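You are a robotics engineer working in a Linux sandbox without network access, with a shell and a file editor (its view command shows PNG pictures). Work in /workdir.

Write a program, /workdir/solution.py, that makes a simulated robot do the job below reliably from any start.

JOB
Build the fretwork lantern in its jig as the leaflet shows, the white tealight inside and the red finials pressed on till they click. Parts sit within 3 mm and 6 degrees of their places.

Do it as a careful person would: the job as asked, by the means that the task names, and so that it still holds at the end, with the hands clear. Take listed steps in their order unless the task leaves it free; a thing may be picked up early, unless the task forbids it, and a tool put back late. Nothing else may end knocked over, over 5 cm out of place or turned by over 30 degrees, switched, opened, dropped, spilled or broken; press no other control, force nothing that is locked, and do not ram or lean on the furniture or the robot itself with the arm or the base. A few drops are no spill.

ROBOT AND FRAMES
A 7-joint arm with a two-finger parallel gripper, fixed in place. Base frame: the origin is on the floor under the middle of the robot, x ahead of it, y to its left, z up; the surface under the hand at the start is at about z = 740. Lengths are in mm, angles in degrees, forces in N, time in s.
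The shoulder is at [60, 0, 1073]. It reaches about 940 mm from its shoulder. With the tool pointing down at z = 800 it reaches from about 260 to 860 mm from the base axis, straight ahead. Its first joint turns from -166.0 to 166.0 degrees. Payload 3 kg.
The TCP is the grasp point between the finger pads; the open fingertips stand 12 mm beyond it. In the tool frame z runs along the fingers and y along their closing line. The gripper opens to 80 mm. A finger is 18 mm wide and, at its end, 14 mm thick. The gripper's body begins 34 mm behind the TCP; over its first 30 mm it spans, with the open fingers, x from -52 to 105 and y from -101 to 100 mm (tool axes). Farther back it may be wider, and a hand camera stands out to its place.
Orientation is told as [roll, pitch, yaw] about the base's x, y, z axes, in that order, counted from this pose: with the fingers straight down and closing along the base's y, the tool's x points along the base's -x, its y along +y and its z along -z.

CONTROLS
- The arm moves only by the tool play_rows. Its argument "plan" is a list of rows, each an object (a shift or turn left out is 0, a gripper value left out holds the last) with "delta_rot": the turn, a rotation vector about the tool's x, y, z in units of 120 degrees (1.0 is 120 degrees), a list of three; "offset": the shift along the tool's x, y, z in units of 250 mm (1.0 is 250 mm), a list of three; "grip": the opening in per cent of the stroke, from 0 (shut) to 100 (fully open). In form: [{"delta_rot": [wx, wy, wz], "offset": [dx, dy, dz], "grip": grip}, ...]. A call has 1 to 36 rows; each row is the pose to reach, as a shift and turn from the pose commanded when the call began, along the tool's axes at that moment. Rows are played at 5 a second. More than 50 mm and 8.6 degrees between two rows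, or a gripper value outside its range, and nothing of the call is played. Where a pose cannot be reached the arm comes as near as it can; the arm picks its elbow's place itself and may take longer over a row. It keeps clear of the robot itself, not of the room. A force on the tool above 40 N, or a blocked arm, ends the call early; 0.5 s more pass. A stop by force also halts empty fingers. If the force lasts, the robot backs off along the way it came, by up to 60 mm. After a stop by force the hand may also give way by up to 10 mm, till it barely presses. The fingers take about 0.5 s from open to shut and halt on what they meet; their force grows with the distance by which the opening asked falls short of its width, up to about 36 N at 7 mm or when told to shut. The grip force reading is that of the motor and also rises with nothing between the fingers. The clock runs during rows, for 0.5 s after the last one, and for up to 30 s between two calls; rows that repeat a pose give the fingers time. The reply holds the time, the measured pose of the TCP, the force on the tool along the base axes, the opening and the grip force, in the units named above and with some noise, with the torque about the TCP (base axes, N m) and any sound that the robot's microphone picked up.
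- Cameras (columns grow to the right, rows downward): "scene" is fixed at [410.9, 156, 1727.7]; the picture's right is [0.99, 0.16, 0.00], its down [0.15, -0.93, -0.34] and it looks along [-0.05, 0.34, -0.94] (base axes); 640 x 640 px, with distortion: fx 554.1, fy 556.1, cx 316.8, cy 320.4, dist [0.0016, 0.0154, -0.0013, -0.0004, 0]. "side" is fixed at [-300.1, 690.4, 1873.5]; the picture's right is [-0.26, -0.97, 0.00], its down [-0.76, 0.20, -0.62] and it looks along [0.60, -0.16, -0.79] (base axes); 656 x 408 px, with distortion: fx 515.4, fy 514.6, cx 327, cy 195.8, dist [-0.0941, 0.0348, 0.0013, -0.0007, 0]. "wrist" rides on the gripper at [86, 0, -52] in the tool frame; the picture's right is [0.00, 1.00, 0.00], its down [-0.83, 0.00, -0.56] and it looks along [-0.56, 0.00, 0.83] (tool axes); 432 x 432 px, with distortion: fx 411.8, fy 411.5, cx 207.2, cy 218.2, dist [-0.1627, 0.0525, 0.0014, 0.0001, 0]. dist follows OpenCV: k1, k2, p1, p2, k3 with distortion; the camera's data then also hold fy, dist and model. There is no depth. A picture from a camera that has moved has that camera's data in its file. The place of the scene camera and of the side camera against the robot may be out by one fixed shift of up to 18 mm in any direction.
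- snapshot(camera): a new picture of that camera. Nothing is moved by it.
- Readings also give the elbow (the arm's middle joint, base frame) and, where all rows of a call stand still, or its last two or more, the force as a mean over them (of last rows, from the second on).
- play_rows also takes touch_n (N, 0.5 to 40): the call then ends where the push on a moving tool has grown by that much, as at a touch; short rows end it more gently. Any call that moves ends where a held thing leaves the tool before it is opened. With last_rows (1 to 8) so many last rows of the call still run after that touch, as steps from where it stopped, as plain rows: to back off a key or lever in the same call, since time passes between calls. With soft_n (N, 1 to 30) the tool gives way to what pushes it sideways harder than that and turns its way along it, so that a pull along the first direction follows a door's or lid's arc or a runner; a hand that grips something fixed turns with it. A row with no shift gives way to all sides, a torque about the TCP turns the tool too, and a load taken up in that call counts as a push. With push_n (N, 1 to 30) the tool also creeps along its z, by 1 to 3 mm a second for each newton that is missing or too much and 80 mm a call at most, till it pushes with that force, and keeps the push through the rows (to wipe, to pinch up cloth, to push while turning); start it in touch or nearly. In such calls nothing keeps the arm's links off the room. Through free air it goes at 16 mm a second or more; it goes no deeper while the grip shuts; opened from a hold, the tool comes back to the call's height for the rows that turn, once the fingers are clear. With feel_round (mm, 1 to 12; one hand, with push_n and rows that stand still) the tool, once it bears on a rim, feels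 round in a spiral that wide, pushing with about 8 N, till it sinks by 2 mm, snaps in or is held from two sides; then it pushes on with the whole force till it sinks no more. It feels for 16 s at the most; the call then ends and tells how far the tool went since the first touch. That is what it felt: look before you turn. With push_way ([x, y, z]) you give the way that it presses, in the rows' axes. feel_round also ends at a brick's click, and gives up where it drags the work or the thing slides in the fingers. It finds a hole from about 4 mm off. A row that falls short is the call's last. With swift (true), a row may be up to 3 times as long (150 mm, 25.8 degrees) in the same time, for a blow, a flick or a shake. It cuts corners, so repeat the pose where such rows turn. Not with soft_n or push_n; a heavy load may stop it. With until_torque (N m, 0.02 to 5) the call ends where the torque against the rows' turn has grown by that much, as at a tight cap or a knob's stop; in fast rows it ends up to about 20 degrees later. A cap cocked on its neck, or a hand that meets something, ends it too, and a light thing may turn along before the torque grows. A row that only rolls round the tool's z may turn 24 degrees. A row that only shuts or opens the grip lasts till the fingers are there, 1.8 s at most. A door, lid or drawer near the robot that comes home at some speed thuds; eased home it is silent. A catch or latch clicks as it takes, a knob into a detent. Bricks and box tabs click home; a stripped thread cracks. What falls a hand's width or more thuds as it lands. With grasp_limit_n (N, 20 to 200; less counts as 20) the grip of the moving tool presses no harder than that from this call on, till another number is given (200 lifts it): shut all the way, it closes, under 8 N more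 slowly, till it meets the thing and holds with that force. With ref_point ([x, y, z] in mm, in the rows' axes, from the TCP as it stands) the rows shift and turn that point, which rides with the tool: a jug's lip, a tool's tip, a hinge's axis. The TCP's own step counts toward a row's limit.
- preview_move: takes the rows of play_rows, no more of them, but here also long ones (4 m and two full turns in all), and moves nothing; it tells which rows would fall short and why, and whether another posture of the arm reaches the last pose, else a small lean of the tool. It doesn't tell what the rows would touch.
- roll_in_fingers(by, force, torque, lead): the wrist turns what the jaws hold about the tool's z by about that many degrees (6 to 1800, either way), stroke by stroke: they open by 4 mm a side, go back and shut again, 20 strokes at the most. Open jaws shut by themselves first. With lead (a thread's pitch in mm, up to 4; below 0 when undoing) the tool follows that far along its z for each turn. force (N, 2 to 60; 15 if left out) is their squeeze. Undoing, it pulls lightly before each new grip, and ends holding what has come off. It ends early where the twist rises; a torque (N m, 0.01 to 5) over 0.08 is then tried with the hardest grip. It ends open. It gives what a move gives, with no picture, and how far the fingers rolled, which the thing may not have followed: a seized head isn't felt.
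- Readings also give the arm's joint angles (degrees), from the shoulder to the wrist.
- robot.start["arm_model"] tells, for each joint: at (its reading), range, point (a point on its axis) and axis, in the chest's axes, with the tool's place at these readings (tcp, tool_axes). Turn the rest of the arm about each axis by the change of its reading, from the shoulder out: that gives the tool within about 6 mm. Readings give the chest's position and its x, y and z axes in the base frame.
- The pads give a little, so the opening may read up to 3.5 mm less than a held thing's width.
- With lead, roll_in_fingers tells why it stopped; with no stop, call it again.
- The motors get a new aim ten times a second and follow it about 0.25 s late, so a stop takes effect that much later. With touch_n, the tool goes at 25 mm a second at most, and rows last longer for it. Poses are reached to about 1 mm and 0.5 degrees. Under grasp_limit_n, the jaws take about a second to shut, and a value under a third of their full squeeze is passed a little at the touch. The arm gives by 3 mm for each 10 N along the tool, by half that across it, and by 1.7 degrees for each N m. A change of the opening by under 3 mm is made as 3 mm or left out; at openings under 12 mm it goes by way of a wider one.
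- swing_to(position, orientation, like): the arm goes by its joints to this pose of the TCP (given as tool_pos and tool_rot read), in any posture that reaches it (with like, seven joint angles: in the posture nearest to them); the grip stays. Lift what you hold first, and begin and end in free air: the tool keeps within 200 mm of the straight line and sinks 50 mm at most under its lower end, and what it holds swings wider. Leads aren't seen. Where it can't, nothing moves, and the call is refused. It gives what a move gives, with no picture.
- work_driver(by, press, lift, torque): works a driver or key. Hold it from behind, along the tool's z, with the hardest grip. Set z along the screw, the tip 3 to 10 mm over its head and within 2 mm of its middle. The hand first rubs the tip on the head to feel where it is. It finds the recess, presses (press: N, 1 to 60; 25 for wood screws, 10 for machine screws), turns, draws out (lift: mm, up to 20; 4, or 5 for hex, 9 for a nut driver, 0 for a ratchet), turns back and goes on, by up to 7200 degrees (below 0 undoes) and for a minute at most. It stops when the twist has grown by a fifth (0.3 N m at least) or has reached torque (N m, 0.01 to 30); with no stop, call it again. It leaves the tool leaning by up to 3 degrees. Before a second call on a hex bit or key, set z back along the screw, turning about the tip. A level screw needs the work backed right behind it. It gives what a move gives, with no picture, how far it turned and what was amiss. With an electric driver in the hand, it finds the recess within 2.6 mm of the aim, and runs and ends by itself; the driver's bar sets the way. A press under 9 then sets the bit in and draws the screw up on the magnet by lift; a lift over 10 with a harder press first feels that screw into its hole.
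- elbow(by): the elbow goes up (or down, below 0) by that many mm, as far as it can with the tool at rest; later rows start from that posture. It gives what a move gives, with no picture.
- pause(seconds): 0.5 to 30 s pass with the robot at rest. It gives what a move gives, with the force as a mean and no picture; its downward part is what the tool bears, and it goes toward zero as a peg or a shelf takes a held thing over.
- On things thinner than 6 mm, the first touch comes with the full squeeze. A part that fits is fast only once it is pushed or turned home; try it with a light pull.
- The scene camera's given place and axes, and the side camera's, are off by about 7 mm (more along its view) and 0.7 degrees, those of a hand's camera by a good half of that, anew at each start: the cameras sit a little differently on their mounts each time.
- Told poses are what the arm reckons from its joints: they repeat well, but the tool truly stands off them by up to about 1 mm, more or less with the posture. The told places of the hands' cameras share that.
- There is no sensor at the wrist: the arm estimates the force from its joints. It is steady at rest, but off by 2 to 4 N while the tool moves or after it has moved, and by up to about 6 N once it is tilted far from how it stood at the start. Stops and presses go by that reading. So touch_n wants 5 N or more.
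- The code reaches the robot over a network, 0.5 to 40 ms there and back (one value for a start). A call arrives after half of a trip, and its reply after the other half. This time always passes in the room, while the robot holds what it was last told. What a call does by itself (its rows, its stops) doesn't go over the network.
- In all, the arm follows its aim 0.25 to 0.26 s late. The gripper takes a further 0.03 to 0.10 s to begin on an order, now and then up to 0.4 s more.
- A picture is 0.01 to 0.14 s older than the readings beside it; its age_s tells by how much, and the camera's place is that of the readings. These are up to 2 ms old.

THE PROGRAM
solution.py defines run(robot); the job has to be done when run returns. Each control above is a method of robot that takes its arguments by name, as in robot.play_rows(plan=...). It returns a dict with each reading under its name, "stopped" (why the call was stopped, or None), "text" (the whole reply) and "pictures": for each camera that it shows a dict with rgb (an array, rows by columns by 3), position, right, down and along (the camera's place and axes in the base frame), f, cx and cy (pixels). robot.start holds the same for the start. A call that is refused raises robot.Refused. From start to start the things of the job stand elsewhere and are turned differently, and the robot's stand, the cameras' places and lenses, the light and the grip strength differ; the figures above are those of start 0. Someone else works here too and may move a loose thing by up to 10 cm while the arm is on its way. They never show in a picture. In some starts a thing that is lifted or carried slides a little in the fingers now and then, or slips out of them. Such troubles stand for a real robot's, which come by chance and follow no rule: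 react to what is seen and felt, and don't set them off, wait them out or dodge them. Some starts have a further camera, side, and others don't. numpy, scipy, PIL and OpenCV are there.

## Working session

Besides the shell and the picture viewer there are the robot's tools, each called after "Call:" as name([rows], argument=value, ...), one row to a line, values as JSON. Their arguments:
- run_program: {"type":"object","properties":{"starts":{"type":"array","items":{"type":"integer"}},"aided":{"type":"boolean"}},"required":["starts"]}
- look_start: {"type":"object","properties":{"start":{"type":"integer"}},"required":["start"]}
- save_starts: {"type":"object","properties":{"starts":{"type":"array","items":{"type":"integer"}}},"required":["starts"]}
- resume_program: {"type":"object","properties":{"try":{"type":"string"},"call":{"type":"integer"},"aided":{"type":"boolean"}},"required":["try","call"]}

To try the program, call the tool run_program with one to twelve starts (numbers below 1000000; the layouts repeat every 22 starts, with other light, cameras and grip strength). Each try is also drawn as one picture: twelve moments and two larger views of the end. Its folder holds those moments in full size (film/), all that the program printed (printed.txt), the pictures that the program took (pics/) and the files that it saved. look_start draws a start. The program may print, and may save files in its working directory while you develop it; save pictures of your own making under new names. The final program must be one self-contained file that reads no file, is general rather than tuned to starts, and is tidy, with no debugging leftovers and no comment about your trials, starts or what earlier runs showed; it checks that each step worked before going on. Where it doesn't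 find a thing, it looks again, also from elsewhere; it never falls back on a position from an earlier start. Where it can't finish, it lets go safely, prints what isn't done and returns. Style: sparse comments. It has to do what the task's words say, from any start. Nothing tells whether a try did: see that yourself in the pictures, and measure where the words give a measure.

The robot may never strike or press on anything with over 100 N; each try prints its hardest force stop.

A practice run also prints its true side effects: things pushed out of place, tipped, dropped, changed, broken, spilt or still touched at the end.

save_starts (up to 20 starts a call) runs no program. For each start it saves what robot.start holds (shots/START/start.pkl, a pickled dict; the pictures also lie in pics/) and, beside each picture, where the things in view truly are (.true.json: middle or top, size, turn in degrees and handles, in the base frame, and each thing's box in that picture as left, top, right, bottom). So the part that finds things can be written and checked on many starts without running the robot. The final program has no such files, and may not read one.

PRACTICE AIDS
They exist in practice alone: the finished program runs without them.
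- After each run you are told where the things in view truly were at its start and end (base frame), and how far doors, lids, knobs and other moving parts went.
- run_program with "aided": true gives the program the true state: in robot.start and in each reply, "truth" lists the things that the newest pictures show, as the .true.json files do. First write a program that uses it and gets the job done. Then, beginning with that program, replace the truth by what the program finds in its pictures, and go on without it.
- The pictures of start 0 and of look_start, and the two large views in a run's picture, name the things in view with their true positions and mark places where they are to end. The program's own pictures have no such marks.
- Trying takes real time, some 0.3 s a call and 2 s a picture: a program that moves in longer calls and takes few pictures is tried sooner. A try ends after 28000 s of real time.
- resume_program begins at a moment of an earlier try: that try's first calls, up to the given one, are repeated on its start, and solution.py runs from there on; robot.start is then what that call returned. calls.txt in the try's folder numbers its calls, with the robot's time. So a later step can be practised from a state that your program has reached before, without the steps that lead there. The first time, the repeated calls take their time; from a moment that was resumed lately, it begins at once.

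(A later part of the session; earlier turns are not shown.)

```bash
cd /workdir && wc -l src/*.py dev/*.py && cat mk && cat src/10_core.py src/20_view.py
```

```text
  135 src/10_core.py
  232 src/20_view.py
   89 src/30_arm.py
   99 src/40_kit.py
   48 src/50_room.py
   90 src/60_bench.py
  134 src/70_hand.py
  274 src/80_job.py
   62 dev/debug.py
   29 dev/e1.py
   31 dev/e2.py
   22 dev/e3.py
   38 dev/e4.py
   13 dev/e5.py
   38 dev/lib0.py
 1334 total
#!/bin/bash
cd /workdir
if [ "$1" = final ]; then cat src/*.py | grep -v '^ *note(' > solution.py; else cat src/*.py dev/debug.py "$@" > solution.py; fi
python3 -m pyflakes solution.py 2>/dev/null | head; python3 -c "import ast;ast.parse(open('solution.py').read())"; wc -l solution.py
"""Builds the fretwork lantern: tealight, posts, panels, roof, finials."""
import cv2
import numpy as np
from scipy import ndimage
from scipy.optimize import least_squares
from scipy.spatial.transform import Rotation

X, Y, Z = np.eye(3)
TOOL_DOWN = np.diag([-1.0, 1.0, -1.0])


class Trouble(Exception):
    """A step that could not be done."""


class Mishap(Trouble):
    """Something went wrong that a fresh look may put right."""


def vec(*v):
    return np.array(v, float)


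def unit(v):
    return v / np.linalg.norm(v, axis=-1, keepdims=True)


def turn(rotvec):
    return Rotation.from_rotvec(np.asarray(rotvec, float), degrees=True).as_matrix()


def turn_of(R):
    return Rotation.from_matrix(R).as_rotvec(degrees=True)


def Rz(angle):
    return turn(Z * angle)


def tool(yaw, pitch=0.0, roll=0.0):
    return Rotation.from_euler("xyz", [roll, pitch, yaw], degrees=True).as_matrix() @ TOOL_DOWN


def heading(v):
    return float(np.degrees(np.arctan2(v[1], v[0])))


def wrap(angle, period=360.0):
    return (angle + period / 2) % period - period / 2


class Pose:
    def __init__(self, p=(0, 0, 0), R=np.eye(3)):
        self.p, self.R = np.array(p, float), np.array(R, float)

    def __matmul__(self, other):
        return Pose(self(other.p), self.R @ other.R)

    def __call__(self, points):
        return np.asarray(points, float) @ self.R.T + self.p

    def __add__(self, shift):
        return Pose(self.p + shift, self.R)

    def inv(self):
        return Pose(-self.R.T @ self.p, self.R.T)

    def nudged(self, d):
        """Shifted by d[:3] and turned by d[3:], both in its own axes."""
        return self @ Pose(d[:3], turn(d[3:6]))

    def toward(self, other, share):
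        return Pose(self.p + (other.p - self.p) * share, self.R @ turn(turn_of(self.R.T @ other.R) * share))

    def gap(self, other):
        return np.linalg.norm(other.p - self.p), np.linalg.norm(turn_of(self.R.T @ other.R))

    def at_height(self, z):
        return Pose([self.p[0], self.p[1], z], self.R)

    def turned(self, frame, angle):
        """Turned about the frame's z axis."""
        return frame @ Pose(R=Rz(angle)) @ frame.inv() @ self

    @property
    def yaw(self):
        return heading(self.R[:, 0])


class Chain:
    """Kinematics of the arm, for many postures at once."""

    def __init__(self, start):
        model = start["arm_model"]
        chest = Pose(start["chest position"], np.array(start["chest axes"]).T)
        self.zero = np.array(model["at"])
        self.low, self.high = np.array(model["range"]).T
        self.points = chest(model["point"])
        self.axes = unit(np.array(model["axis"]) @ chest.R.T)
        self.tcp = chest @ Pose(model["tcp"], np.array(model["tool_axes"]).T)
        self.cross = np.array([np.cross(a, np.eye(3)).T for a in self.axes])

    def forward(self, q):
        angle = np.radians(np.atleast_2d(q) - self.zero)
        R, t = np.tile(np.eye(3), (len(angle), 1, 1)), np.zeros((len(angle), 3))
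        axes, points = [], []
        for a, axis, point, K in zip(angle.T, self.axes, self.points, self.cross):
            axes.append(R @ axis)
            points.append(R @ point + t)
            R = R @ (np.eye(3) + np.sin(a)[:, None, None] * K + (1 - np.cos(a))[:, None, None] * (K @ K))
            t = points[-1] - R @ point
        return R @ self.tcp.p + t, R @ self.tcp.R, np.stack(axes, 1), np.stack(points, 1)

    def inverse(self, poses, seed=None):
        """Easy postures for the poses, and by how many degrees each stays off the joint limits."""
        p, R = np.array([a.p for a in poses]), np.array([a.R for a in poses])
        if seed is None:
            q = np.tile(vec(0, 15, 0, 115, 0, 50, 0), (len(p), 1))
            wrist = p - 207 * R[:, :, 2]
            q[:, 0] = np.degrees(np.arctan2(wrist[:, 1], wrist[:, 0] - self.points[0, 0]))
            middle = (self.low[6] + self.high[6]) / 2
            q[:, 6] = middle + wrap(q[:, 0] - np.degrees(np.arctan2(-R[:, 0, 1], R[:, 1, 1])) - middle)
        else:
            q = np.broadcast_to(seed, (len(p), 7)).copy()
        for step in range(40):
            p_now, R_now, axes, points = self.forward(q)
            miss = np.c_[(p - p_now) / 300, Rotation.from_matrix(R @ R_now.transpose(0, 2, 1)).as_rotvec()]
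            J = np.concatenate([np.cross(axes, p_now[:, None] - points) / 300, axes], 2).transpose(0, 2, 1)
            wish = np.clip(self.low + 25 - q, 0, None) - np.clip(q - self.high + 25, 0, None)
            wish = np.radians(0.5 * wish - q * vec(0, 0, 0.3, 0, 0.06, 0, 0)) * (step < 32)
            gain = np.linalg.solve(J @ J.transpose(0, 2, 1) + 1e-3 * np.eye(6), miss[..., None] - J @ wish[..., None])
            dq = np.degrees(wish + (J.transpose(0, 2, 1) @ gain)[..., 0])
            q = np.clip(q + dq / np.maximum(1, np.abs(dq).max(1, keepdims=True) / 20), self.low, self.high)
        spare = np.minimum(q - self.low - vec(0, 0, 0, 24, 0, 0, 0), self.high - q).min(1)
        return q, np.where(np.abs(miss).max(1) < 2e-3, spare, -1.0)


# ---------------------------------------------------------------- pictures

class View:
    """A picture with its lens and the camera's pose."""

    def __init__(self, picture, pose=None):
        self.rgb = np.asarray(picture["rgb"])
        self.smooth = cv2.GaussianBlur(self.rgb.astype(np.float32), (0, 0), 0.6)
        axes = np.array([picture["right"], picture["down"], picture["along"]]).T
        self.pose = pose or Pose(picture["position"], Rotation.from_matrix(axes).as_matrix())
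        self.focal = vec(picture["f"], picture.get("fy", picture["f"]))
        self.centre = vec(picture["cx"], picture["cy"])
        self.dist = np.array(picture.get("dist", np.zeros(5)), float)
        self.hidden = np.zeros(self.rgb.shape[:2], np.uint8)

    def project(self, points, pose=None):
        pose = pose or self.pose
        c = (np.asarray(points, float) - pose.p) @ pose.R
        depth = np.maximum(c[..., 2], 1e-3)
        x, y = np.clip(c[..., 0] / depth, -1.2, 1.2), np.clip(c[..., 1] / depth, -1.2, 1.2)
        k1, k2, p1, p2, k3 = self.dist
        r = x * x + y * y
        g = 1 + r * (k1 + r * (k2 + r * k3))
        bent = [x * g + 2 * p1 * x * y + p2 * (r + 2 * x * x), y * g + p1 * (r + 2 * y * y) + 2 * p2 * x * y]
        return np.stack(bent, -1) * self.focal + self.centre

    def rays(self, pixels):
        flat = (np.asarray(pixels, float).reshape(-1, 1, 2) - self.centre) / self.focal
        flat = cv2.undistortPoints(flat, np.eye(3), self.dist)[:, 0]
        return np.c_[flat, np.ones(len(flat))] @ self.pose.R.T

    def on_level(self, pixels, z):
        rays = self.rays(pixels)
        return self.pose.p + rays * ((z - self.pose.p[2]) / rays[:, 2])[:, None]

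    def sample(self, pixels, image=None):
        uv = np.asarray(pixels, np.float32)
        image = self.smooth if image is None else image
        flat = uv.reshape(-1, uv.shape[-2], 2)
        out = cv2.remap(image, flat[..., 0], flat[..., 1], cv2.INTER_LINEAR, borderMode=cv2.BORDER_REPLICATE)
        return out.reshape(uv.shape[:-1] + image.shape[2:])

    def sees(self, pixels, border=3):
        size = np.array(self.rgb.shape[1::-1])
        inside = ((pixels >= border) & (pixels <= size - 1 - border)).all(-1)
        at = np.clip(np.rint(pixels), 0, size - 1).astype(int)
        return inside & (self.hidden[at[..., 1], at[..., 0]] == 0)

    def cover(self, points, mask=None, grow=2):
        """Marks the convex hull of the points in the mask, by default as hidden."""
        mask = self.hidden if mask is None else mask
        hull = cv2.convexHull(np.rint(self.project(points)).astype(np.int32))
        cv2.fillConvexPoly(mask, hull, 1)
        if grow:
            cv2.polylines(mask, [hull], True, 1, 2 * grow + 1)
        return mask


class Edges:
    """Points on a thing's outline: place, direction, way out, and the change of colour on the way out."""

    def __init__(self, at, along, out, change):
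        self.at = np.array(at, float).reshape(-1, 3)
        self.along, self.out, self.change = (
            np.broadcast_to(np.asarray(a, float), self.at.shape) for a in (along, out, change))

    def __len__(self):
        return len(self.at)

    def __add__(self, other):
        return Edges(*(np.vstack(pair) for pair in zip(self.parts(), other.parts())))

    def __radd__(self, zero):
        return self

    def __getitem__(self, pick):
        return Edges(*(a[pick] for a in self.parts()))

    def parts(self):
        return self.at, self.along, self.out, self.change

    def placed(self, pose):
        return Edges(pose(self.at), self.along @ pose.R.T, self.out @ pose.R.T, self.change)

    def facing(self, eye):
        """The sine by which each edge's outer side looks at the eye."""
        return (unit(eye - self.at) * self.out).sum(1)


def line(a, b, out, change, step=2.5):
    a, b = np.asarray(a, float), np.asarray(b, float)
    return Edges(np.linspace(a, b, max(2, int(np.linalg.norm(b - a) / step) + 1)), unit(b - a), out, change)


def circle(centre, radius, change, count=24):
    a = np.linspace(0, 2 * np.pi, count, endpoint=False)
    out = np.c_[np.cos(a), np.sin(a), 0 * a]
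    return Edges(np.asarray(centre, float) + radius * out, np.cross(Z, out), out, change)


def oblong(centre, half_x, half_y, change, step=2.5, trim=1.5):
    centre = np.asarray(centre, float)
    return sum(line(centre + s * a * u - (b - trim) * v, centre + s * a * u + (b - trim) * v, s * u, change, step)
               for a, u, b, v in ((half_x, X, half_y, Y), (half_y, Y, half_x, X)) for s in (1, -1))


def corners(low, high):
    return np.array([[x, y, z] for x in (low[0], high[0]) for y in (low[1], high[1]) for z in (low[2], high[2])], float)


def normals(view, edges):
    uv = view.project(edges.at)
    t = view.project(edges.at + 0.2 * edges.along) - uv
    n = np.c_[-t[:, 1], t[:, 0]] / (np.linalg.norm(t, axis=1, keepdims=True) + 1e-9)
    side = ((view.project(edges.at + 0.2 * edges.out) - uv) * n).sum(1)
    return uv, n * np.where(side < 0, -1, 1)[:, None]


def contrast(step, change):
    """How strongly a colour step is of the expected kind; no expectation takes any step."""
    size = np.linalg.norm(change, axis=-1)
    return np.where(size > 0, (step * change).sum(-1) / (size + 1e-9), 0.6 * np.linalg.norm(step, axis=-1))


def trace(view, edges, reach):
    """Looks across each edge for the step in colour. Gives pixels, normals, found and in view."""
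    uv, n = normals(view, edges)
    s = np.arange(-reach - 1.5, reach + 1.6, 0.25)
    profile = view.sample(uv[:, None] + n[:, None] * s[:, None])
    step, s = contrast(profile[:, 4:] - profile[:, :-4], edges.change[:, None]), s[2:-2]
    best = (step * (1 - 0.4 * (s / (reach + 1)) ** 2)).argmax(1)
    peak = step[np.arange(len(best)), best]
    weight = np.clip(step - 0.6 * peak[:, None], 0, None) * (np.abs(s - s[best][:, None]) < 1.6)
    offset = (weight * s).sum(1) / (weight.sum(1) + 1e-9)
    found = uv + n * offset[:, None]
    seen = view.sees(uv)
    return found, n, seen & view.sees(found) & (peak > 2.5) & (np.abs(offset) < reach), seen


def response(view, edges, shifts, gap=2.0):
    """For each shift of the edges, how well the picture bears them out (to 1)."""
    uv, n = view.project(edges.at + shifts[:, None]), gap * normals(view, edges)[1]
    step = contrast(view.sample(uv + n) - view.sample(uv - n), edges.change)
    return (np.clip(step / 20, -0.5, 1) * view.sees(uv)).mean(1)


def grid(frame, reach, step):
    """Shifts in the frame's plane."""
    span = step * np.arange(-np.ceil(reach / step), np.ceil(reach / step) + 1)
    return (span[:, None, None] * frame.R[:, 0] + span[:, None] * frame.R[:, 1]).reshape(-1, 3)


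def fit(sights, place, spread, reaches=(5, 3, 2, 1.5), start=None):
    """Fits the pose place(x) to (view, edges) pairs; spread is how far each of x is expected to go.

    Gives x and the share of the edges in view that agree with it.
    """
    spread = np.asarray(spread, float)
    x = np.zeros(len(spread)) if start is None else np.array(start, float)
    for reach in reaches:
        traced = [(view, edges.at, *trace(view, edges.placed(place(x)), reach)) for view, edges in sights]

        def misses(x):
            pose = place(x)
            return np.concatenate([((view.project(pose(at[ok])) - found[ok]) * n[ok]).sum(1)
                                   for view, at, found, n, ok, _ in traced])

        soft = max(0.4, reach / 5)
        x = least_squares(lambda x: np.r_[soften(misses(x), soft), x / spread], x, method="lm", max_nfev=200).x
    in_view = sum(seen.sum() for *_, seen in traced)
    return x, (np.abs(misses(x)) < 1.0).sum() / max(in_view, 8)


def soften(miss, scale):
    """Residuals whose squares add up to a Cauchy loss."""
    return np.sign(miss) * scale * np.sqrt(np.log1p((miss / scale) ** 2))


def lathe(*profile):
    """Points round the z axis for (radius, height) pairs."""
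    return np.vstack([circle([0, 0, z], r, 0, 48).at for r, z in profile])


def silhouette(pieces, eye, change, step=2.0):
    """The outline of convex pieces, each given by its points, as seen from the eye."""
    ahead = unit(np.vstack(pieces).mean(0) - eye)
    across = np.linalg.svd(ahead[None])[2][1:]

    def flat(points):
        return (500 * ((points - eye) @ across.T) / ((points - eye) @ ahead)[:, None]).astype(np.float32)

    rims = [piece[cv2.convexHull(flat(piece), returnPoints=False)[:, 0]] for piece in pieces]
    outline = []
    for rim in rims:
        sides = np.roll(rim, -1, 0) - rim
        ends = np.cumsum(np.linalg.norm(np.cross(sides, ahead), axis=1))
        marks = np.arange(step / 2, ends[-1], step)
        i = np.searchsorted(ends, marks)
        at = rim[i] + sides[i] * (1 - (ends[i] - marks) / np.diff(ends, prepend=0)[i])[:, None]
        out = unit(np.cross(sides[i], at - eye))
        out *= np.sign(((at - rim.mean(0)) * out).sum(1))[:, None]
        free = np.ones(len(at), bool)
        for other in (flat(other) for other in rims if other is not rim):
            free &= [cv2.pointPolygonTest(other, uv.tolist(), True) < -0.5 for uv in flat(at)]
        outline.append(Edges(at, np.cross(out, unit(at - eye)), out, change)[free])
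    return sum(outline)


def refine(view, shape, pose, frame, spread, reaches=(5, 3, 2, 1.5)):
    """Fits a shape's pose; spread is its expected shift and turn in the frame. Gives the share that agrees, and the pose."""
    def place(x):
        return frame.nudged(x) @ frame.inv() @ pose

    x = np.zeros(6)
    for stage in (reaches[:2], reaches[2:]):
        x, share = fit([(view, shape.edges(view, place(x)))], place, spread, stage, x)
    return share, place(x)


def locate(view, shape, guesses, frame, reach, spread):
    """Searches the frame's plane round each guess, and refines the best."""
    pixel = np.linalg.norm(frame.p - view.pose.p) / view.focal[0]
    gap = np.clip(reach / pixel / 10, 1.5, 4)
    shifts, found = grid(frame, reach, gap * pixel), []
    for guess in guesses:
        score = response(view, shape.edges(view, guess).placed(guess), shifts, gap)
        score -= 0.05 * np.linalg.norm(shifts, axis=1) / reach
        found.append((score.max(), guess, shifts[score.argmax()]))
    found.sort(key=lambda item: -item[0])
    return max((refine(view, shape, guess + shift, frame + shift, spread) for _, guess, shift in found[:3]), key=lambda item: item[0])
```

```bash
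cd /workdir && cat src/30_arm.py src/40_kit.py src/50_room.py
```

```text
# ---------------------------------------------------------------- the arm

FINGER_HALF, FINGER_END, PAD_THICK = 9.0, 9.5, 9.43
TILT = np.radians(34.25)
MOUNT = Pose([86.4, 0, -52], [[0, -np.cos(TILT), -np.sin(TILT)], [1, 0, 0], [0, -np.sin(TILT), np.cos(TILT)]])


class Arm:
    """Moves and looks in true coordinates, given the joints' zero errors and the camera's true mount."""

    def __init__(self, robot):
        self.robot, self.chain = robot, Chain(robot.start)
        self.mount, self.joint_error = MOUNT, np.zeros(7)
        self.read(robot.start)
        self.aim = self.pose

    def read(self, reply):
        self.reply, self.stopped = reply, reply.get("stopped")
        roll, pitch, yaw = reply["tool_rot"]
        self.told = Pose(reply["tool_pos"], tool(yaw, pitch, roll))
        self.q, self.width = np.array(reply["joint angles"], float), float(reply["width"])
        self.force = np.array(reply["contact_force"], float)
        self.joints = [a[0] for a in self.chain.forward(self.q)[2:]]
        self.pose = self.corrected(self.told, self.joints, self.joint_error)

    @staticmethod
    def corrected(told, joints, error):
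        axes, points = joints
        return Pose(told.p + np.radians(error) @ np.cross(axes, told.p - points), turn(error @ axes) @ told.R)

    def play(self, poses, grip=None, **options):
        back = self.aim.inv()
        rows = [{"offset": (d.p / 250).tolist(), "delta_rot": (turn_of(d.R) / 120).tolist()}
                for d in (back @ pose for pose in poses)]
        if grip is not None:
            for row in rows:
                row["grip"] = float(np.clip(grip / 0.8, 0, 100))
        self.read(self.robot.play_rows(plan=rows, **options))
        self.aim = self.pose if self.stopped else poses[-1]
        return not self.stopped

    def move(self, *path, step=40.0, rest=0, **options):
        """Straight lines through the poses, step mm a row. False if something stopped it."""
        poses, last = [], self.aim
        for goal in path:
            far, round_by = last.gap(goal)
            count = max(1, int(np.ceil(max(far / step, round_by / 8))))
            poses += [last.toward(goal, (i + 1) / count) for i in range(count)]
            last = goal
        poses += [last] * rest
        return all(self.play(poses[i:i + 36], **options) for i in range(0, len(poses), 36))

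    def settle(self, goal, point=(0, 0, 0), within=0.6):
        """Takes out what the servos leave over, for a point that rides with the tool."""
        for gain in (1.0, 0.6, 0.5, 0.4):
            miss = goal(point) - self.pose(point)
            if np.linalg.norm(miss * vec(1, 1, 0.4)) < within:
                break
            self.aim = goal + -gain * miss
            self.move(goal)
        self.aim = goal

    def swing(self, goal, like):
        angles = Rotation.from_matrix(goal.R @ TOOL_DOWN).as_euler("xyz", degrees=True)
        self.read(self.robot.swing_to(position=goal.p.tolist(), orientation=angles.tolist(), like=like.tolist()))
        self.aim = self.pose
        return not self.stopped

    def grip(self, opening, limit=200):
        self.play([self.aim] * 2, opening, grasp_limit_n=limit)
        return self.width

    def look(self):
        picture = self.robot.snapshot(camera="wrist")["pictures"]["wrist"]
        view = View(picture)
        view.told = Pose(self.told.p, view.pose.R @ MOUNT.R.T)
        view.joints, view.width = self.joints, self.width
        view.hand = self.corrected(view.told, self.joints, self.joint_error)
        view.pose = view.hand @ self.mount
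        for side in (1, -1):
            inner = side * (self.width / 2 - 1.5)
            view.cover(view.hand(corners([-10, inner, -12], [10, inner + side * 17, FINGER_END + 1])))
            view.cover(view.hand(corners([-11, inner + side * 8, -30], [11, inner + side * 30, -4])))
        return view

    def overview(self, camera="scene"):
        return View(self.robot.snapshot(camera=camera)["pictures"][camera])


# ---------------------------------------------------------------- the kit
# The site's frame lies on the table under the jig's middle, with y toward the racks.

TABLE, BASE_TOP, RECESS, POST_HEIGHT, PEG_TOP, ROOF_THICK, SPAN = 740.0, 22.0, 14.5, 100.0, 122.0, 10.0, 48.0
RACK_PLACES, POST_ROW, PANEL_ROW = (-84, -28, 28, 84), 170.0, 290.0
CORNERS = ((-1, -1), (1, -1), (1, 1), (-1, 1))
ANY, LIGHTER, DARKER = (0, 0, 0), (1, 1, 1), (-1, -1, -1)
OFF_WOOD, ONTO_WOOD, OFF_RED, OFF_PINE = (-1, 0, 0.8), (0.7, 0, -1), (-1, 1.3, 0), (-1, -1, 0.3)


class Box:
    def __init__(self, low, high, pose=Pose()):
        low, high = np.asarray(low, float), np.asarray(high, float)
        self.pose, self.half = pose @ Pose((low + high) / 2), (high - low) / 2

    def placed(self, pose, grow=0.0):
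        return Box(-self.half - grow, self.half + grow, pose @ self.pose)

    def corners(self, grow=0.0):
        return self.pose(corners(-self.half - grow, self.half + grow))


class Shape:
    """Convex pieces, the change of colour off their outline, and marks on faces that look up."""

    def __init__(self, name, pieces, change, marks=None):
        self.name, self.pieces, self.change, self.marks = name, pieces, change, marks
        self.boxes = [Box(piece.min(0), piece.max(0)) for piece in pieces]
        self.middle = self.boxes[0].pose.p

    def edges(self, view, pose):
        eye = pose.inv()(view.pose.p)
        edges = silhouette(self.pieces, eye, self.change, max(1.0, np.linalg.norm(eye - self.middle) / 150))
        return edges + self.marks if self.marks and eye[2] > self.marks.at[:, 2].max() else edges


def square(half, bottom, top):
    return corners([-half, -half, bottom], [half, half, top])


TEALIGHT = Shape("tealight", [lathe((19.1, 0), (19.1, 17))], (0, 0, 0), circle([0, 0, 17], 19.1, DARKER, 48))
PEG = Shape("peg", [lathe((3.6, POST_HEIGHT), (3.6, PEG_TOP - 5), (1.7, PEG_TOP))], OFF_PINE)
POST = Shape("post", [square(10, 0, POST_HEIGHT), np.vstack([square(6, -15, 0), square(4.3, -17, -15)]), *PEG.pieces], ANY)
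PANEL = Shape("panel", [np.vstack([corners([-42.5, -2, 3], [42.5, 2, 99.5]), corners([-39.5, -2, 0], [39.5, 2, 3])])], OFF_PINE)
ROOF = Shape("roof", [np.vstack([square(65, 0, ROOF_THICK - 1.5), square(63.5, 0, ROOF_THICK)]), lathe((23.3, ROOF_THICK), (23.3, 28.5), (22, 30))],
             OFF_WOOD, sum(circle([i * SPAN, j * SPAN, 9.6], 4, (1, 0, 0), 16) for i, j in CORNERS))
FINIAL = Shape("finial", [lathe((9.7, 0), (9.8, 13), (8.3, 17.6), (3.4, 22)), lathe((3.4, 22), (2.6, 25))], OFF_RED)

JIG = [Box([-45, -84, 0], [45, 84, 12]), Box([-84, -45, 0], [84, 45, 12]), Box([-65, -65, 0], [65, 65, BASE_TOP])]
LANTERN = Box([-66, -66, 0], [66, 66, 157])
RACKS = [Box([-120, POST_ROW - 22, 0], [120, POST_ROW + 22, 22]), Box([-110, PANEL_ROW - 55, 0], [110, PANEL_ROW + 55, 24])]
SCREWS = sum(circle([i * a, j * b, 12.05], 3.56, ONTO_WOOD, 16) for i, j in CORNERS for a, b in ((74.78, 32.88), (32.88, 74.78)))
BASE_MARKS = sum(oblong([i * SPAN, j * SPAN, BASE_TOP - 1], 6.3, 6.3, (1, 0, 0)) for i, j in CORNERS)
BASE_IN_JIG = Shape("base", [box.corners() for box in JIG], OFF_WOOD, SCREWS + BASE_MARKS)
POST_PLACES = [Pose([x, POST_ROW, BASE_TOP]) for x in RACK_PLACES]
PANEL_PLACES = [Pose([x, PANEL_ROW, 4], Rz(90)) for x in RACK_PLACES]
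SITE = Shape("site", [box.corners() for box in JIG + RACKS] + [place(POST.pieces[0]) for place in POST_PLACES]
             + [place(PANEL.pieces[0]) for place in PANEL_PLACES], OFF_WOOD)
LEAN = Pose(R=turn(30 * Y))
LEAFLET = Shape("leaflet", [LEAN(corners([0, -212, 0], [1, 212, 305]))], DARKER)
LEAFLET_STAND = Box([0, -212, -10], [165, 212, 306], LEAN)
LYING = Pose([-12.5, 0, 9.8], turn(90 * Y))
ON_TABLE = (30, 30, 0.01, 0.01, 0.01, 30)


def warmth(rgb):
    return np.log((rgb[..., 0] + 4) / (rgb[..., 2] + 4))


def colours(view):
    """Masks of what is wooden, red and white, told against the grey of the table."""
    rgb, clear = view.smooth, view.hidden == 0
    grey = clear & (np.abs(warmth(rgb)) < 0.4) & (rgb.sum(2) > 0.7 * np.percentile(rgb.sum(2)[clear], 70))
    rgb = rgb * (128 / np.median(rgb[grey], axis=0))
    red = rgb @ vec(1, -2, 1) > 0.19 * rgb.sum(2) + 10
    return {"wood": (warmth(rgb) > 0.42) & ~red & clear, "red": red & clear, "white": (rgb.min(2) > 165) & clear}


def find_site(view, near, reach, yaws):
    """Matches the plan of jig and racks to the wooden parts of the picture. Gives the pose and the match (to 1)."""
    step, size = 4.0, 95
    span = step * np.arange(-size - reach // step, size + reach // step + 1)
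    uv = view.project(np.stack(np.broadcast_arrays(near[0] + span, near[1] + span[:, None], TABLE + 20), -1))
    seen = view.sees(uv).astype(np.float32)
    wood = (2 * view.sample(uv, colours(view)["wood"].astype(np.float32)) - 1) * seen
    best = (-1, None)
    for yaw in yaws:
        plan = np.zeros((2 * size + 1,) * 2, np.uint8)
        for box in JIG + RACKS:
            cv2.fillConvexPoly(plan, cv2.convexHull(np.rint((box.corners(-2) @ Rz(yaw).T)[:, :2] / step + size).astype(np.int32)), 1)
        plan = 2 * plan.astype(np.float32) - cv2.dilate(plan, cv2.getStructuringElement(cv2.MORPH_ELLIPSE, (15, 15)))
        score = cv2.matchTemplate(wood, plan, cv2.TM_CCORR)
        _, top, _, (i, j) = cv2.minMaxLoc(score)
        if top > best[0]:
            in_view = (np.abs(plan) * seen[j:j + len(plan), i:i + len(plan)]).sum()
            best = top, Pose([near[0] + span[i + size], near[1] + span[j + size], TABLE], Rz(yaw)), top / in_view
    return best[1:]


# ---------------------------------------------------------------- keeping clear

BODY = [Box([-32, -103, -105], [32, 103, -60]), Box([-26, -102, -60], [26, 102, -34]), Box([-54, -45, -95], [-26, 45, -41]),
        Box([26, -18, -95], [110, 18, -40]), Box([-52, -98, -155], [52, 112, -105]), Box([-52, -52, -295], [52, 52, -155])]
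FAR_ENOUGH = 40.0


def fingers(width):
    return [Box([-half, width / 2, back], [half, width / 2 + thick, front], Pose(R=Rz(side)))
            for side in (0, 180) for half, thick, back, front in ((9, 14, -2, 12), (10, 21, -14, -2), (11, 26.5, -34, -14))]


def stacked(boxes):
    return np.array([b.pose.p for b in boxes]), np.array([b.pose.R for b in boxes]), np.array([b.half for b in boxes])


def carried(boxes, p, R):
    """The boxes at each of the poses: middles, axes and half sizes, by pose and box."""
    middle, axes, half = stacked(boxes)
    return p[:, None] + middle @ R.transpose(0, 2, 1), R[:, None] @ axes, np.tile(half, (len(p), 1, 1))


def links(chain, q):
    """Boxes round wrist and forearm, by posture and box."""
    _, _, axes, points = chain.forward(q)
    R = np.stack([axes[:, 4], axes[:, 5], np.cross(axes[:, 4], axes[:, 5])], -1)
    return carried([Box([-70, -65, -70], [70, 135, 70]), Box([-400, -65, -65], [-70, 135, 65])], points[:, 5], R)


def clearance(moving, fixed):
    """By pose, the least gap between the moving boxes and the fixed ones; negative where they overlap."""
    (p, R, half), (fixed_p, fixed_R, fixed_half) = moving, stacked(fixed)
    extent, fixed_extent = (np.abs(R) * half[..., None, :]).sum(-1), (np.abs(fixed_R) * fixed_half[:, None]).sum(-1)
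    rough = (np.abs(p[:, :, None] - fixed_p) - extent[:, :, None] - fixed_extent).max(-1)
    n, k, m = np.nonzero(rough < FAR_ENOUGH)
    a, b = R[n, k].transpose(0, 2, 1), fixed_R[m].transpose(0, 2, 1)
    ways = np.concatenate([a, b, unit(np.cross(a[:, :, None], b[:, None]).reshape(-1, 9, 3) + 1e-7)], 1)
    gaps = (np.abs(ways @ (p[n, k] - fixed_p[m])[..., None]) - np.abs(ways @ R[n, k]) @ half[n, k, :, None]
            - np.abs(ways @ fixed_R[m]) @ fixed_half[m, :, None])
    least = np.full(len(p), FAR_ENOUGH)
    np.minimum.at(least, n, gaps.max((1, 2), initial=-1e3))
    return least


def as_arrays(poses):
    return np.array([a.p for a in poses]), np.array([a.R for a in poses])
```

```bash
cd /workdir && cat src/60_bench.py src/70_hand.py
```

```text
# ---------------------------------------------------------------- the things on the table

class Part:
    """A part's pose, how far it may be from there, and whether it is built in."""

    def __init__(self, shape, pose, slack):
        self.shape, self.pose, self.slack, self.built = shape, pose, slack, False

    @property
    def middle(self):
        return self.pose(self.shape.middle)

    def boxes(self):
        return [box.placed(self.pose, self.slack) for box in self.shape.boxes]


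def resting(shape, spot, spread=0):
    """Poses in which the shape may rest at a spot of the table."""
    if shape is FINIAL:
        return [spot @ Pose(R=Rz(yaw)) @ LYING for yaw in range(0, 360, 15)] + [spot]
    return [spot @ Pose(R=Rz(yaw)) for yaw in (range(-spread, spread + 1, 2) if shape is ROOF else [0])]


def patches(view, mask, level):
    """Oblongs round the mask's patches, taken to lie at that level: middle and turn, and the two sides."""
    for contour in cv2.findContours(mask.astype(np.uint8), cv2.RETR_EXTERNAL, cv2.CHAIN_APPROX_NONE)[0]:
        middle, sides, yaw = cv2.minAreaRect(view.on_level(contour[:, 0], level)[:, :2].astype(np.float32))
        yield Pose([*middle, level], Rz(yaw)), np.array(sides)


class Bench:
    """Where the jig, the parts and the things to keep clear of are."""

    def __init__(self, view):
        site, match = find_site(view, view.on_level(view.centre, TABLE)[0], 300, range(0, 360, 4))
        share, site = refine(view, SITE, site, site, (15, 15, 15, 0.7, 0.7, 3), (8, 5, 3, 2, 1.5))
        if match < 0.6 or share < 0.4:
            raise Trouble("the jig is not to be seen")
        self.eye = site.inv() @ view.pose
        self.site = self.base = Pose(site.p, Rz(site.yaw)).at_height(TABLE)
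        view.pose = self.site @ self.eye
        middle = self.site @ Pose([200, 0, 0])
        share, leaflet = locate(view, LEAFLET, [middle.turned(middle, yaw) for yaw in range(-12, 13, 2)], middle, 200, ON_TABLE)
        if share < 0.4:
            raise Trouble("the leaflet is not to be seen")
        self.leaflet = self.site.inv() @ leaflet
        self.parts, self.others = [], []

    @property
    def table(self):
        return self.site.p[2]

    def stock(self):
        self.parts = [Part(shape, self.site @ place, 1.0)
                      for shape, places in ((POST, POST_PLACES), (PANEL, PANEL_PLACES)) for place in places]

    def waiting(self, shape):
        return [part for part in self.parts if part.shape is shape and not part.built]

    def fixtures(self):
        return [box.placed(self.site) for box in JIG + RACKS] + [LEAFLET_STAND.placed(self.site @ self.leaflet, 6)]

    def obstacles(self, without=None):
        return self.fixtures() + self.others + [box for part in self.parts if part is not without for box in part.boxes()]

    def survey(self, view):
        """Finds the loose parts, and the other things that lie about, in a picture of the whole table."""
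        view.pose = self.site @ self.eye
        loose = [part for part in self.parts if part.shape in (TEALIGHT, ROOF, FINIAL) and not part.built]
        self.parts = [part for part in self.parts if part not in loose]
        leaflet = self.site @ self.leaflet
        view.cover(leaflet(LEAFLET.boxes[0].corners(6)))
        for box in [box.placed(self.site) for box in JIG + RACKS] + [box for part in self.parts for box in part.boxes()]:
            view.cover(box.corners(), grow=1)
        masks = colours(view)
        for shape, colour, height, least, most, count in (
                (TEALIGHT, "white", 17, 20, 50, 1), (ROOF, "wood", 10, 105, 155, 1), (FINIAL, "red", 10, 6, 34, 4)):
            spots = [spot.at_height(self.table) for spot, sides in patches(view, masks[colour], self.table + height)
                     if least < sides.min() and sides.max() < most and spot.gap(self.site)[0] < 600]
            for spot in sorted(spots, key=lambda spot: spot.gap(self.site)[0]):
                share, pose = locate(view, shape, resting(shape, spot, 4), spot, 5, ON_TABLE)
                part = Part(shape, pose, 3.0)
                if share > 0.5 and sum(other.shape is shape for other in self.parts) < count:
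                    known = [old for old in loose if old.shape is shape and np.linalg.norm(old.middle - part.middle) < 6]
                    self.parts.append(known[0] if known else part)
                    view.cover(pose(np.vstack(shape.pieces)), grow=3)
        rest = cv2.morphologyEx(((masks["wood"] | masks["red"]) & (view.hidden == 0)).astype(np.uint8), cv2.MORPH_OPEN, np.ones((5, 5)))
        self.others = [Box([*-sides / 2 - 6, -20], [*sides / 2 + 6, 8], spot) for spot, sides in patches(view, rest, self.table + 20)]


# ---------------------------------------------------------------- finding the way

class Mover:
    """Takes the hand from place to place, clear of what the bench knows."""

    def __init__(self, robot):
        self.arm, self.bench = Arm(robot), None
        self.held, self.hold = None, None
        scene = View(robot.start["pictures"]["scene"])
        self.bearing = heading(scene.on_level(scene.centre, TABLE)[0])

    def table_top(self):
        return Box([-1500, -1500, -100], [1500, 1500, 0], Pose([0, 0, self.bench.table if self.bench else TABLE]))

    def judge(self, poses, width, obstacles):
        """Postures for the poses, and what each costs: more in a tight spot, infinite where it can't be taken."""
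        p, R = as_arrays(poses)
        tips = clearance(carried(fingers(width), p, R), obstacles)
        body = clearance(carried(BODY, p, R), obstacles + [self.table_top()])
        q, cost = np.zeros((len(p), 7)), np.full(len(p), np.inf)
        free = np.flatnonzero((tips > 0.8) & (body > 2.5))
        if len(free):
            q[free], spare = self.arm.chain.inverse([poses[i] for i in free])
            wrist = clearance(links(self.arm.chain, q[free]), obstacles + [self.table_top()])
            tight = sum(weight * np.clip(want - got, 0, None) for weight, want, got in (
                (0.4, 25, spare), (1.5, 5, tips[free]), (0.7, 14, body[free]), (0.3, 30, wrist)))
            cost[free] = np.where((spare > 4) & (wrist > 5), tight, np.inf)
        return q, cost

    def way_is_clear(self, path, obstacles):
        p, R = self.arm.chain.forward(path)[:2]
        boxes = BODY + fingers(self.arm.width) + ([box.placed(self.hold) for box in self.held.shape.boxes] if self.held else [])
        return min(clearance(carried(boxes, p, R), obstacles).min(), clearance(links(self.arm.chain, path), obstacles).min()) > 20

    def travel(self, goal, like=None, detour=True):
        """Straight up, across by the joints at the lowest height that is clear, and straight down."""
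        arm = self.arm
        like = arm.chain.inverse([goal])[0][0] if like is None else like
        obstacles = [self.table_top()] + (self.bench.obstacles(self.held) if self.bench else [])
        for level in min(arm.pose.p[2], goal.p[2]) + np.arange(0, 330, 20):
            ends = [pose.at_height(max(level, pose.p[2])) for pose in (arm.pose, goal)]
            (first, last), spare = arm.chain.inverse(ends, [arm.q, like])
            if spare.min() > -0.5 and self.way_is_clear(np.linspace(first, last, 60), obstacles):
                break
        else:
            if not detour:
                raise Trouble("there is no clear way")
            self.travel(Pose(Rz(self.bearing) @ vec(480, 0, TABLE + 300), tool(self.bearing)), detour=False)
            return self.travel(goal, like, detour=False)
        clear = level <= arm.pose.p[2] or arm.move(ends[0])
        for q in np.linspace(first, last, 2 + int(np.abs(last - first)[:6].max() // 70))[1:]:
            p, R = arm.chain.forward(q)[:2]
            clear = clear and arm.swing(Pose(p[0], R[0]), q)
        if not (clear and arm.move(ends[1], goal)):
            raise Mishap("the hand met something on its way")

    def go_to_best(self, poses, costs, width):
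        q, cost = self.judge(poses, width, self.bench.obstacles(self.held))
        cost = cost + costs + 0.01 * np.abs(q - self.arm.q).sum(1)
        if np.isfinite(cost.min()):
            self.travel(poses[cost.argmin()], q[cost.argmin()])
        return np.isfinite(cost.min())

    def view_of(self, point, distance, pitches=(34, 20, 0, -20), yaws=range(0, 360, 30)):
        """Looks at the point, if it can be done, at the first of the pitches that comes easily."""
        camera = (MOUNT @ Pose([0, 0, distance])).inv()
        poses = [Pose(point, tool(self.bench.site.yaw + yaw, pitch) @ MOUNT.R) @ camera for pitch in pitches for yaw in yaws]
        if self.go_to_best(poses, 3.0 * np.repeat(range(len(pitches)), len(yaws)), self.arm.width):
            return self.arm.look()

    def stand_aside(self, side=1):
        bearing = self.bearing + 58 * side
        if not self.bench:
            self.arm.move(self.arm.pose.at_height(max(self.arm.pose.p[2], TABLE + 320)))
        self.travel(Pose(Rz(bearing) @ vec(450, 0, TABLE + 320), tool(bearing)))

    def calibrate(self):
        """Finds the jig, the camera's mount and the joints' zero errors from views of the jig and the fingers."""
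        arm, bench, views = self.arm, self.bench, []
        for yaw, pitch, distance, opening in ((0, 20, 340, 60), (0, -10, 240, 50), (-90, 0, 240, 10), (-60, 40, 220, 40),
                                              (30, 35, 220, 20), (90, 0, 240, 30), (120, 40, 220, 60), (180, 10, 250, 14),
                                              (170, 45, 220, 45)):
            arm.grip(opening)
            view = self.view_of(bench.site([0, 0, 15]), distance, [pitch], [yaw - 20, yaw, yaw + 20])
            if view:
                view.hidden[:] = 0
                share, view.site = locate(view, BASE_IN_JIG, [bench.site], bench.site, 14 if views else 45, (30, 30, 8, 0.5, 0.5, 3))
                if share > 0.4:
                    views.append(view)
                    bench.site = Pose(view.site.p, Rz(view.site.yaw)).at_height(TABLE)
        if len(views) < 5:
            raise Trouble("the hand's camera does not find the jig")
        arm.mount, arm.joint_error, bench.site, bench.base = adjust(views, bench.site)
        arm.read(arm.reply)
        arm.aim = arm.pose


def pad_edges(width):
    """The edges of the dark pads in the tool's frame."""
    return sum(line([9, s * (width / 2 + 9.45), -2], [9, s * (width / 2 + 9.4), 8.5], s * Y, LIGHTER, 1.0)
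               + line([9, s * (width / 2 + 3), 9.5], [9, s * (width / 2 + 7.5), 9.5], Z, LIGHTER, 1.0) for s in (1, -1))


def adjust(views, site):
    """The mount, joint errors, jig and base that explain all views best."""
    spread = np.r_[[5] * 3, [0.5] * 3, [0.15] * 6, 20, 20, 3, 3, 1, 1, 1]

    def model(x):
        jig = site.nudged([*x[12:15], 0, 0, x[15]])
        return MOUNT.nudged(x[:6]), np.r_[0, x[6:12]], jig, jig.nudged([*x[16:18], 0, 0, 0, x[18]])

    def frames(x):
        mount, error, jig, base = model(x)
        hands = [Arm.corrected(view.told, view.joints, error) for view in views]
        return [(hand @ mount, (jig, base, hand)) for hand in hands]

    def misses(x):
        return np.concatenate([((view.project(places[k](at), camera) - found) * n).sum(1)
                               for view, (camera, places), marks in zip(views, frames(x), traced) for k, at, found, n in marks])

    x = np.zeros(len(spread))
    for stage, reach in enumerate((2.5, 6, 3, 1.5)):
        traced = []
        for view, (camera, places) in zip(views, frames(x)):
            if stage:
                view.pose = camera
            traced.append([])
            for k, edges in enumerate((SCREWS, BASE_MARKS, pad_edges(view.width))[:3 if stage else 2]):
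                found, n, ok, _ = trace(view, edges.placed(places[k] if stage else view.site), reach if k == 2 else min(reach, 2.5))
                traced[-1].append((k, edges.at[ok], found[ok], n[ok]))
        x = least_squares(lambda x: np.r_[soften(misses(x), 4 if stage == 0 else reach / 4), 1.5 * x / spread], x, method="lm").x
    return model(x)
```

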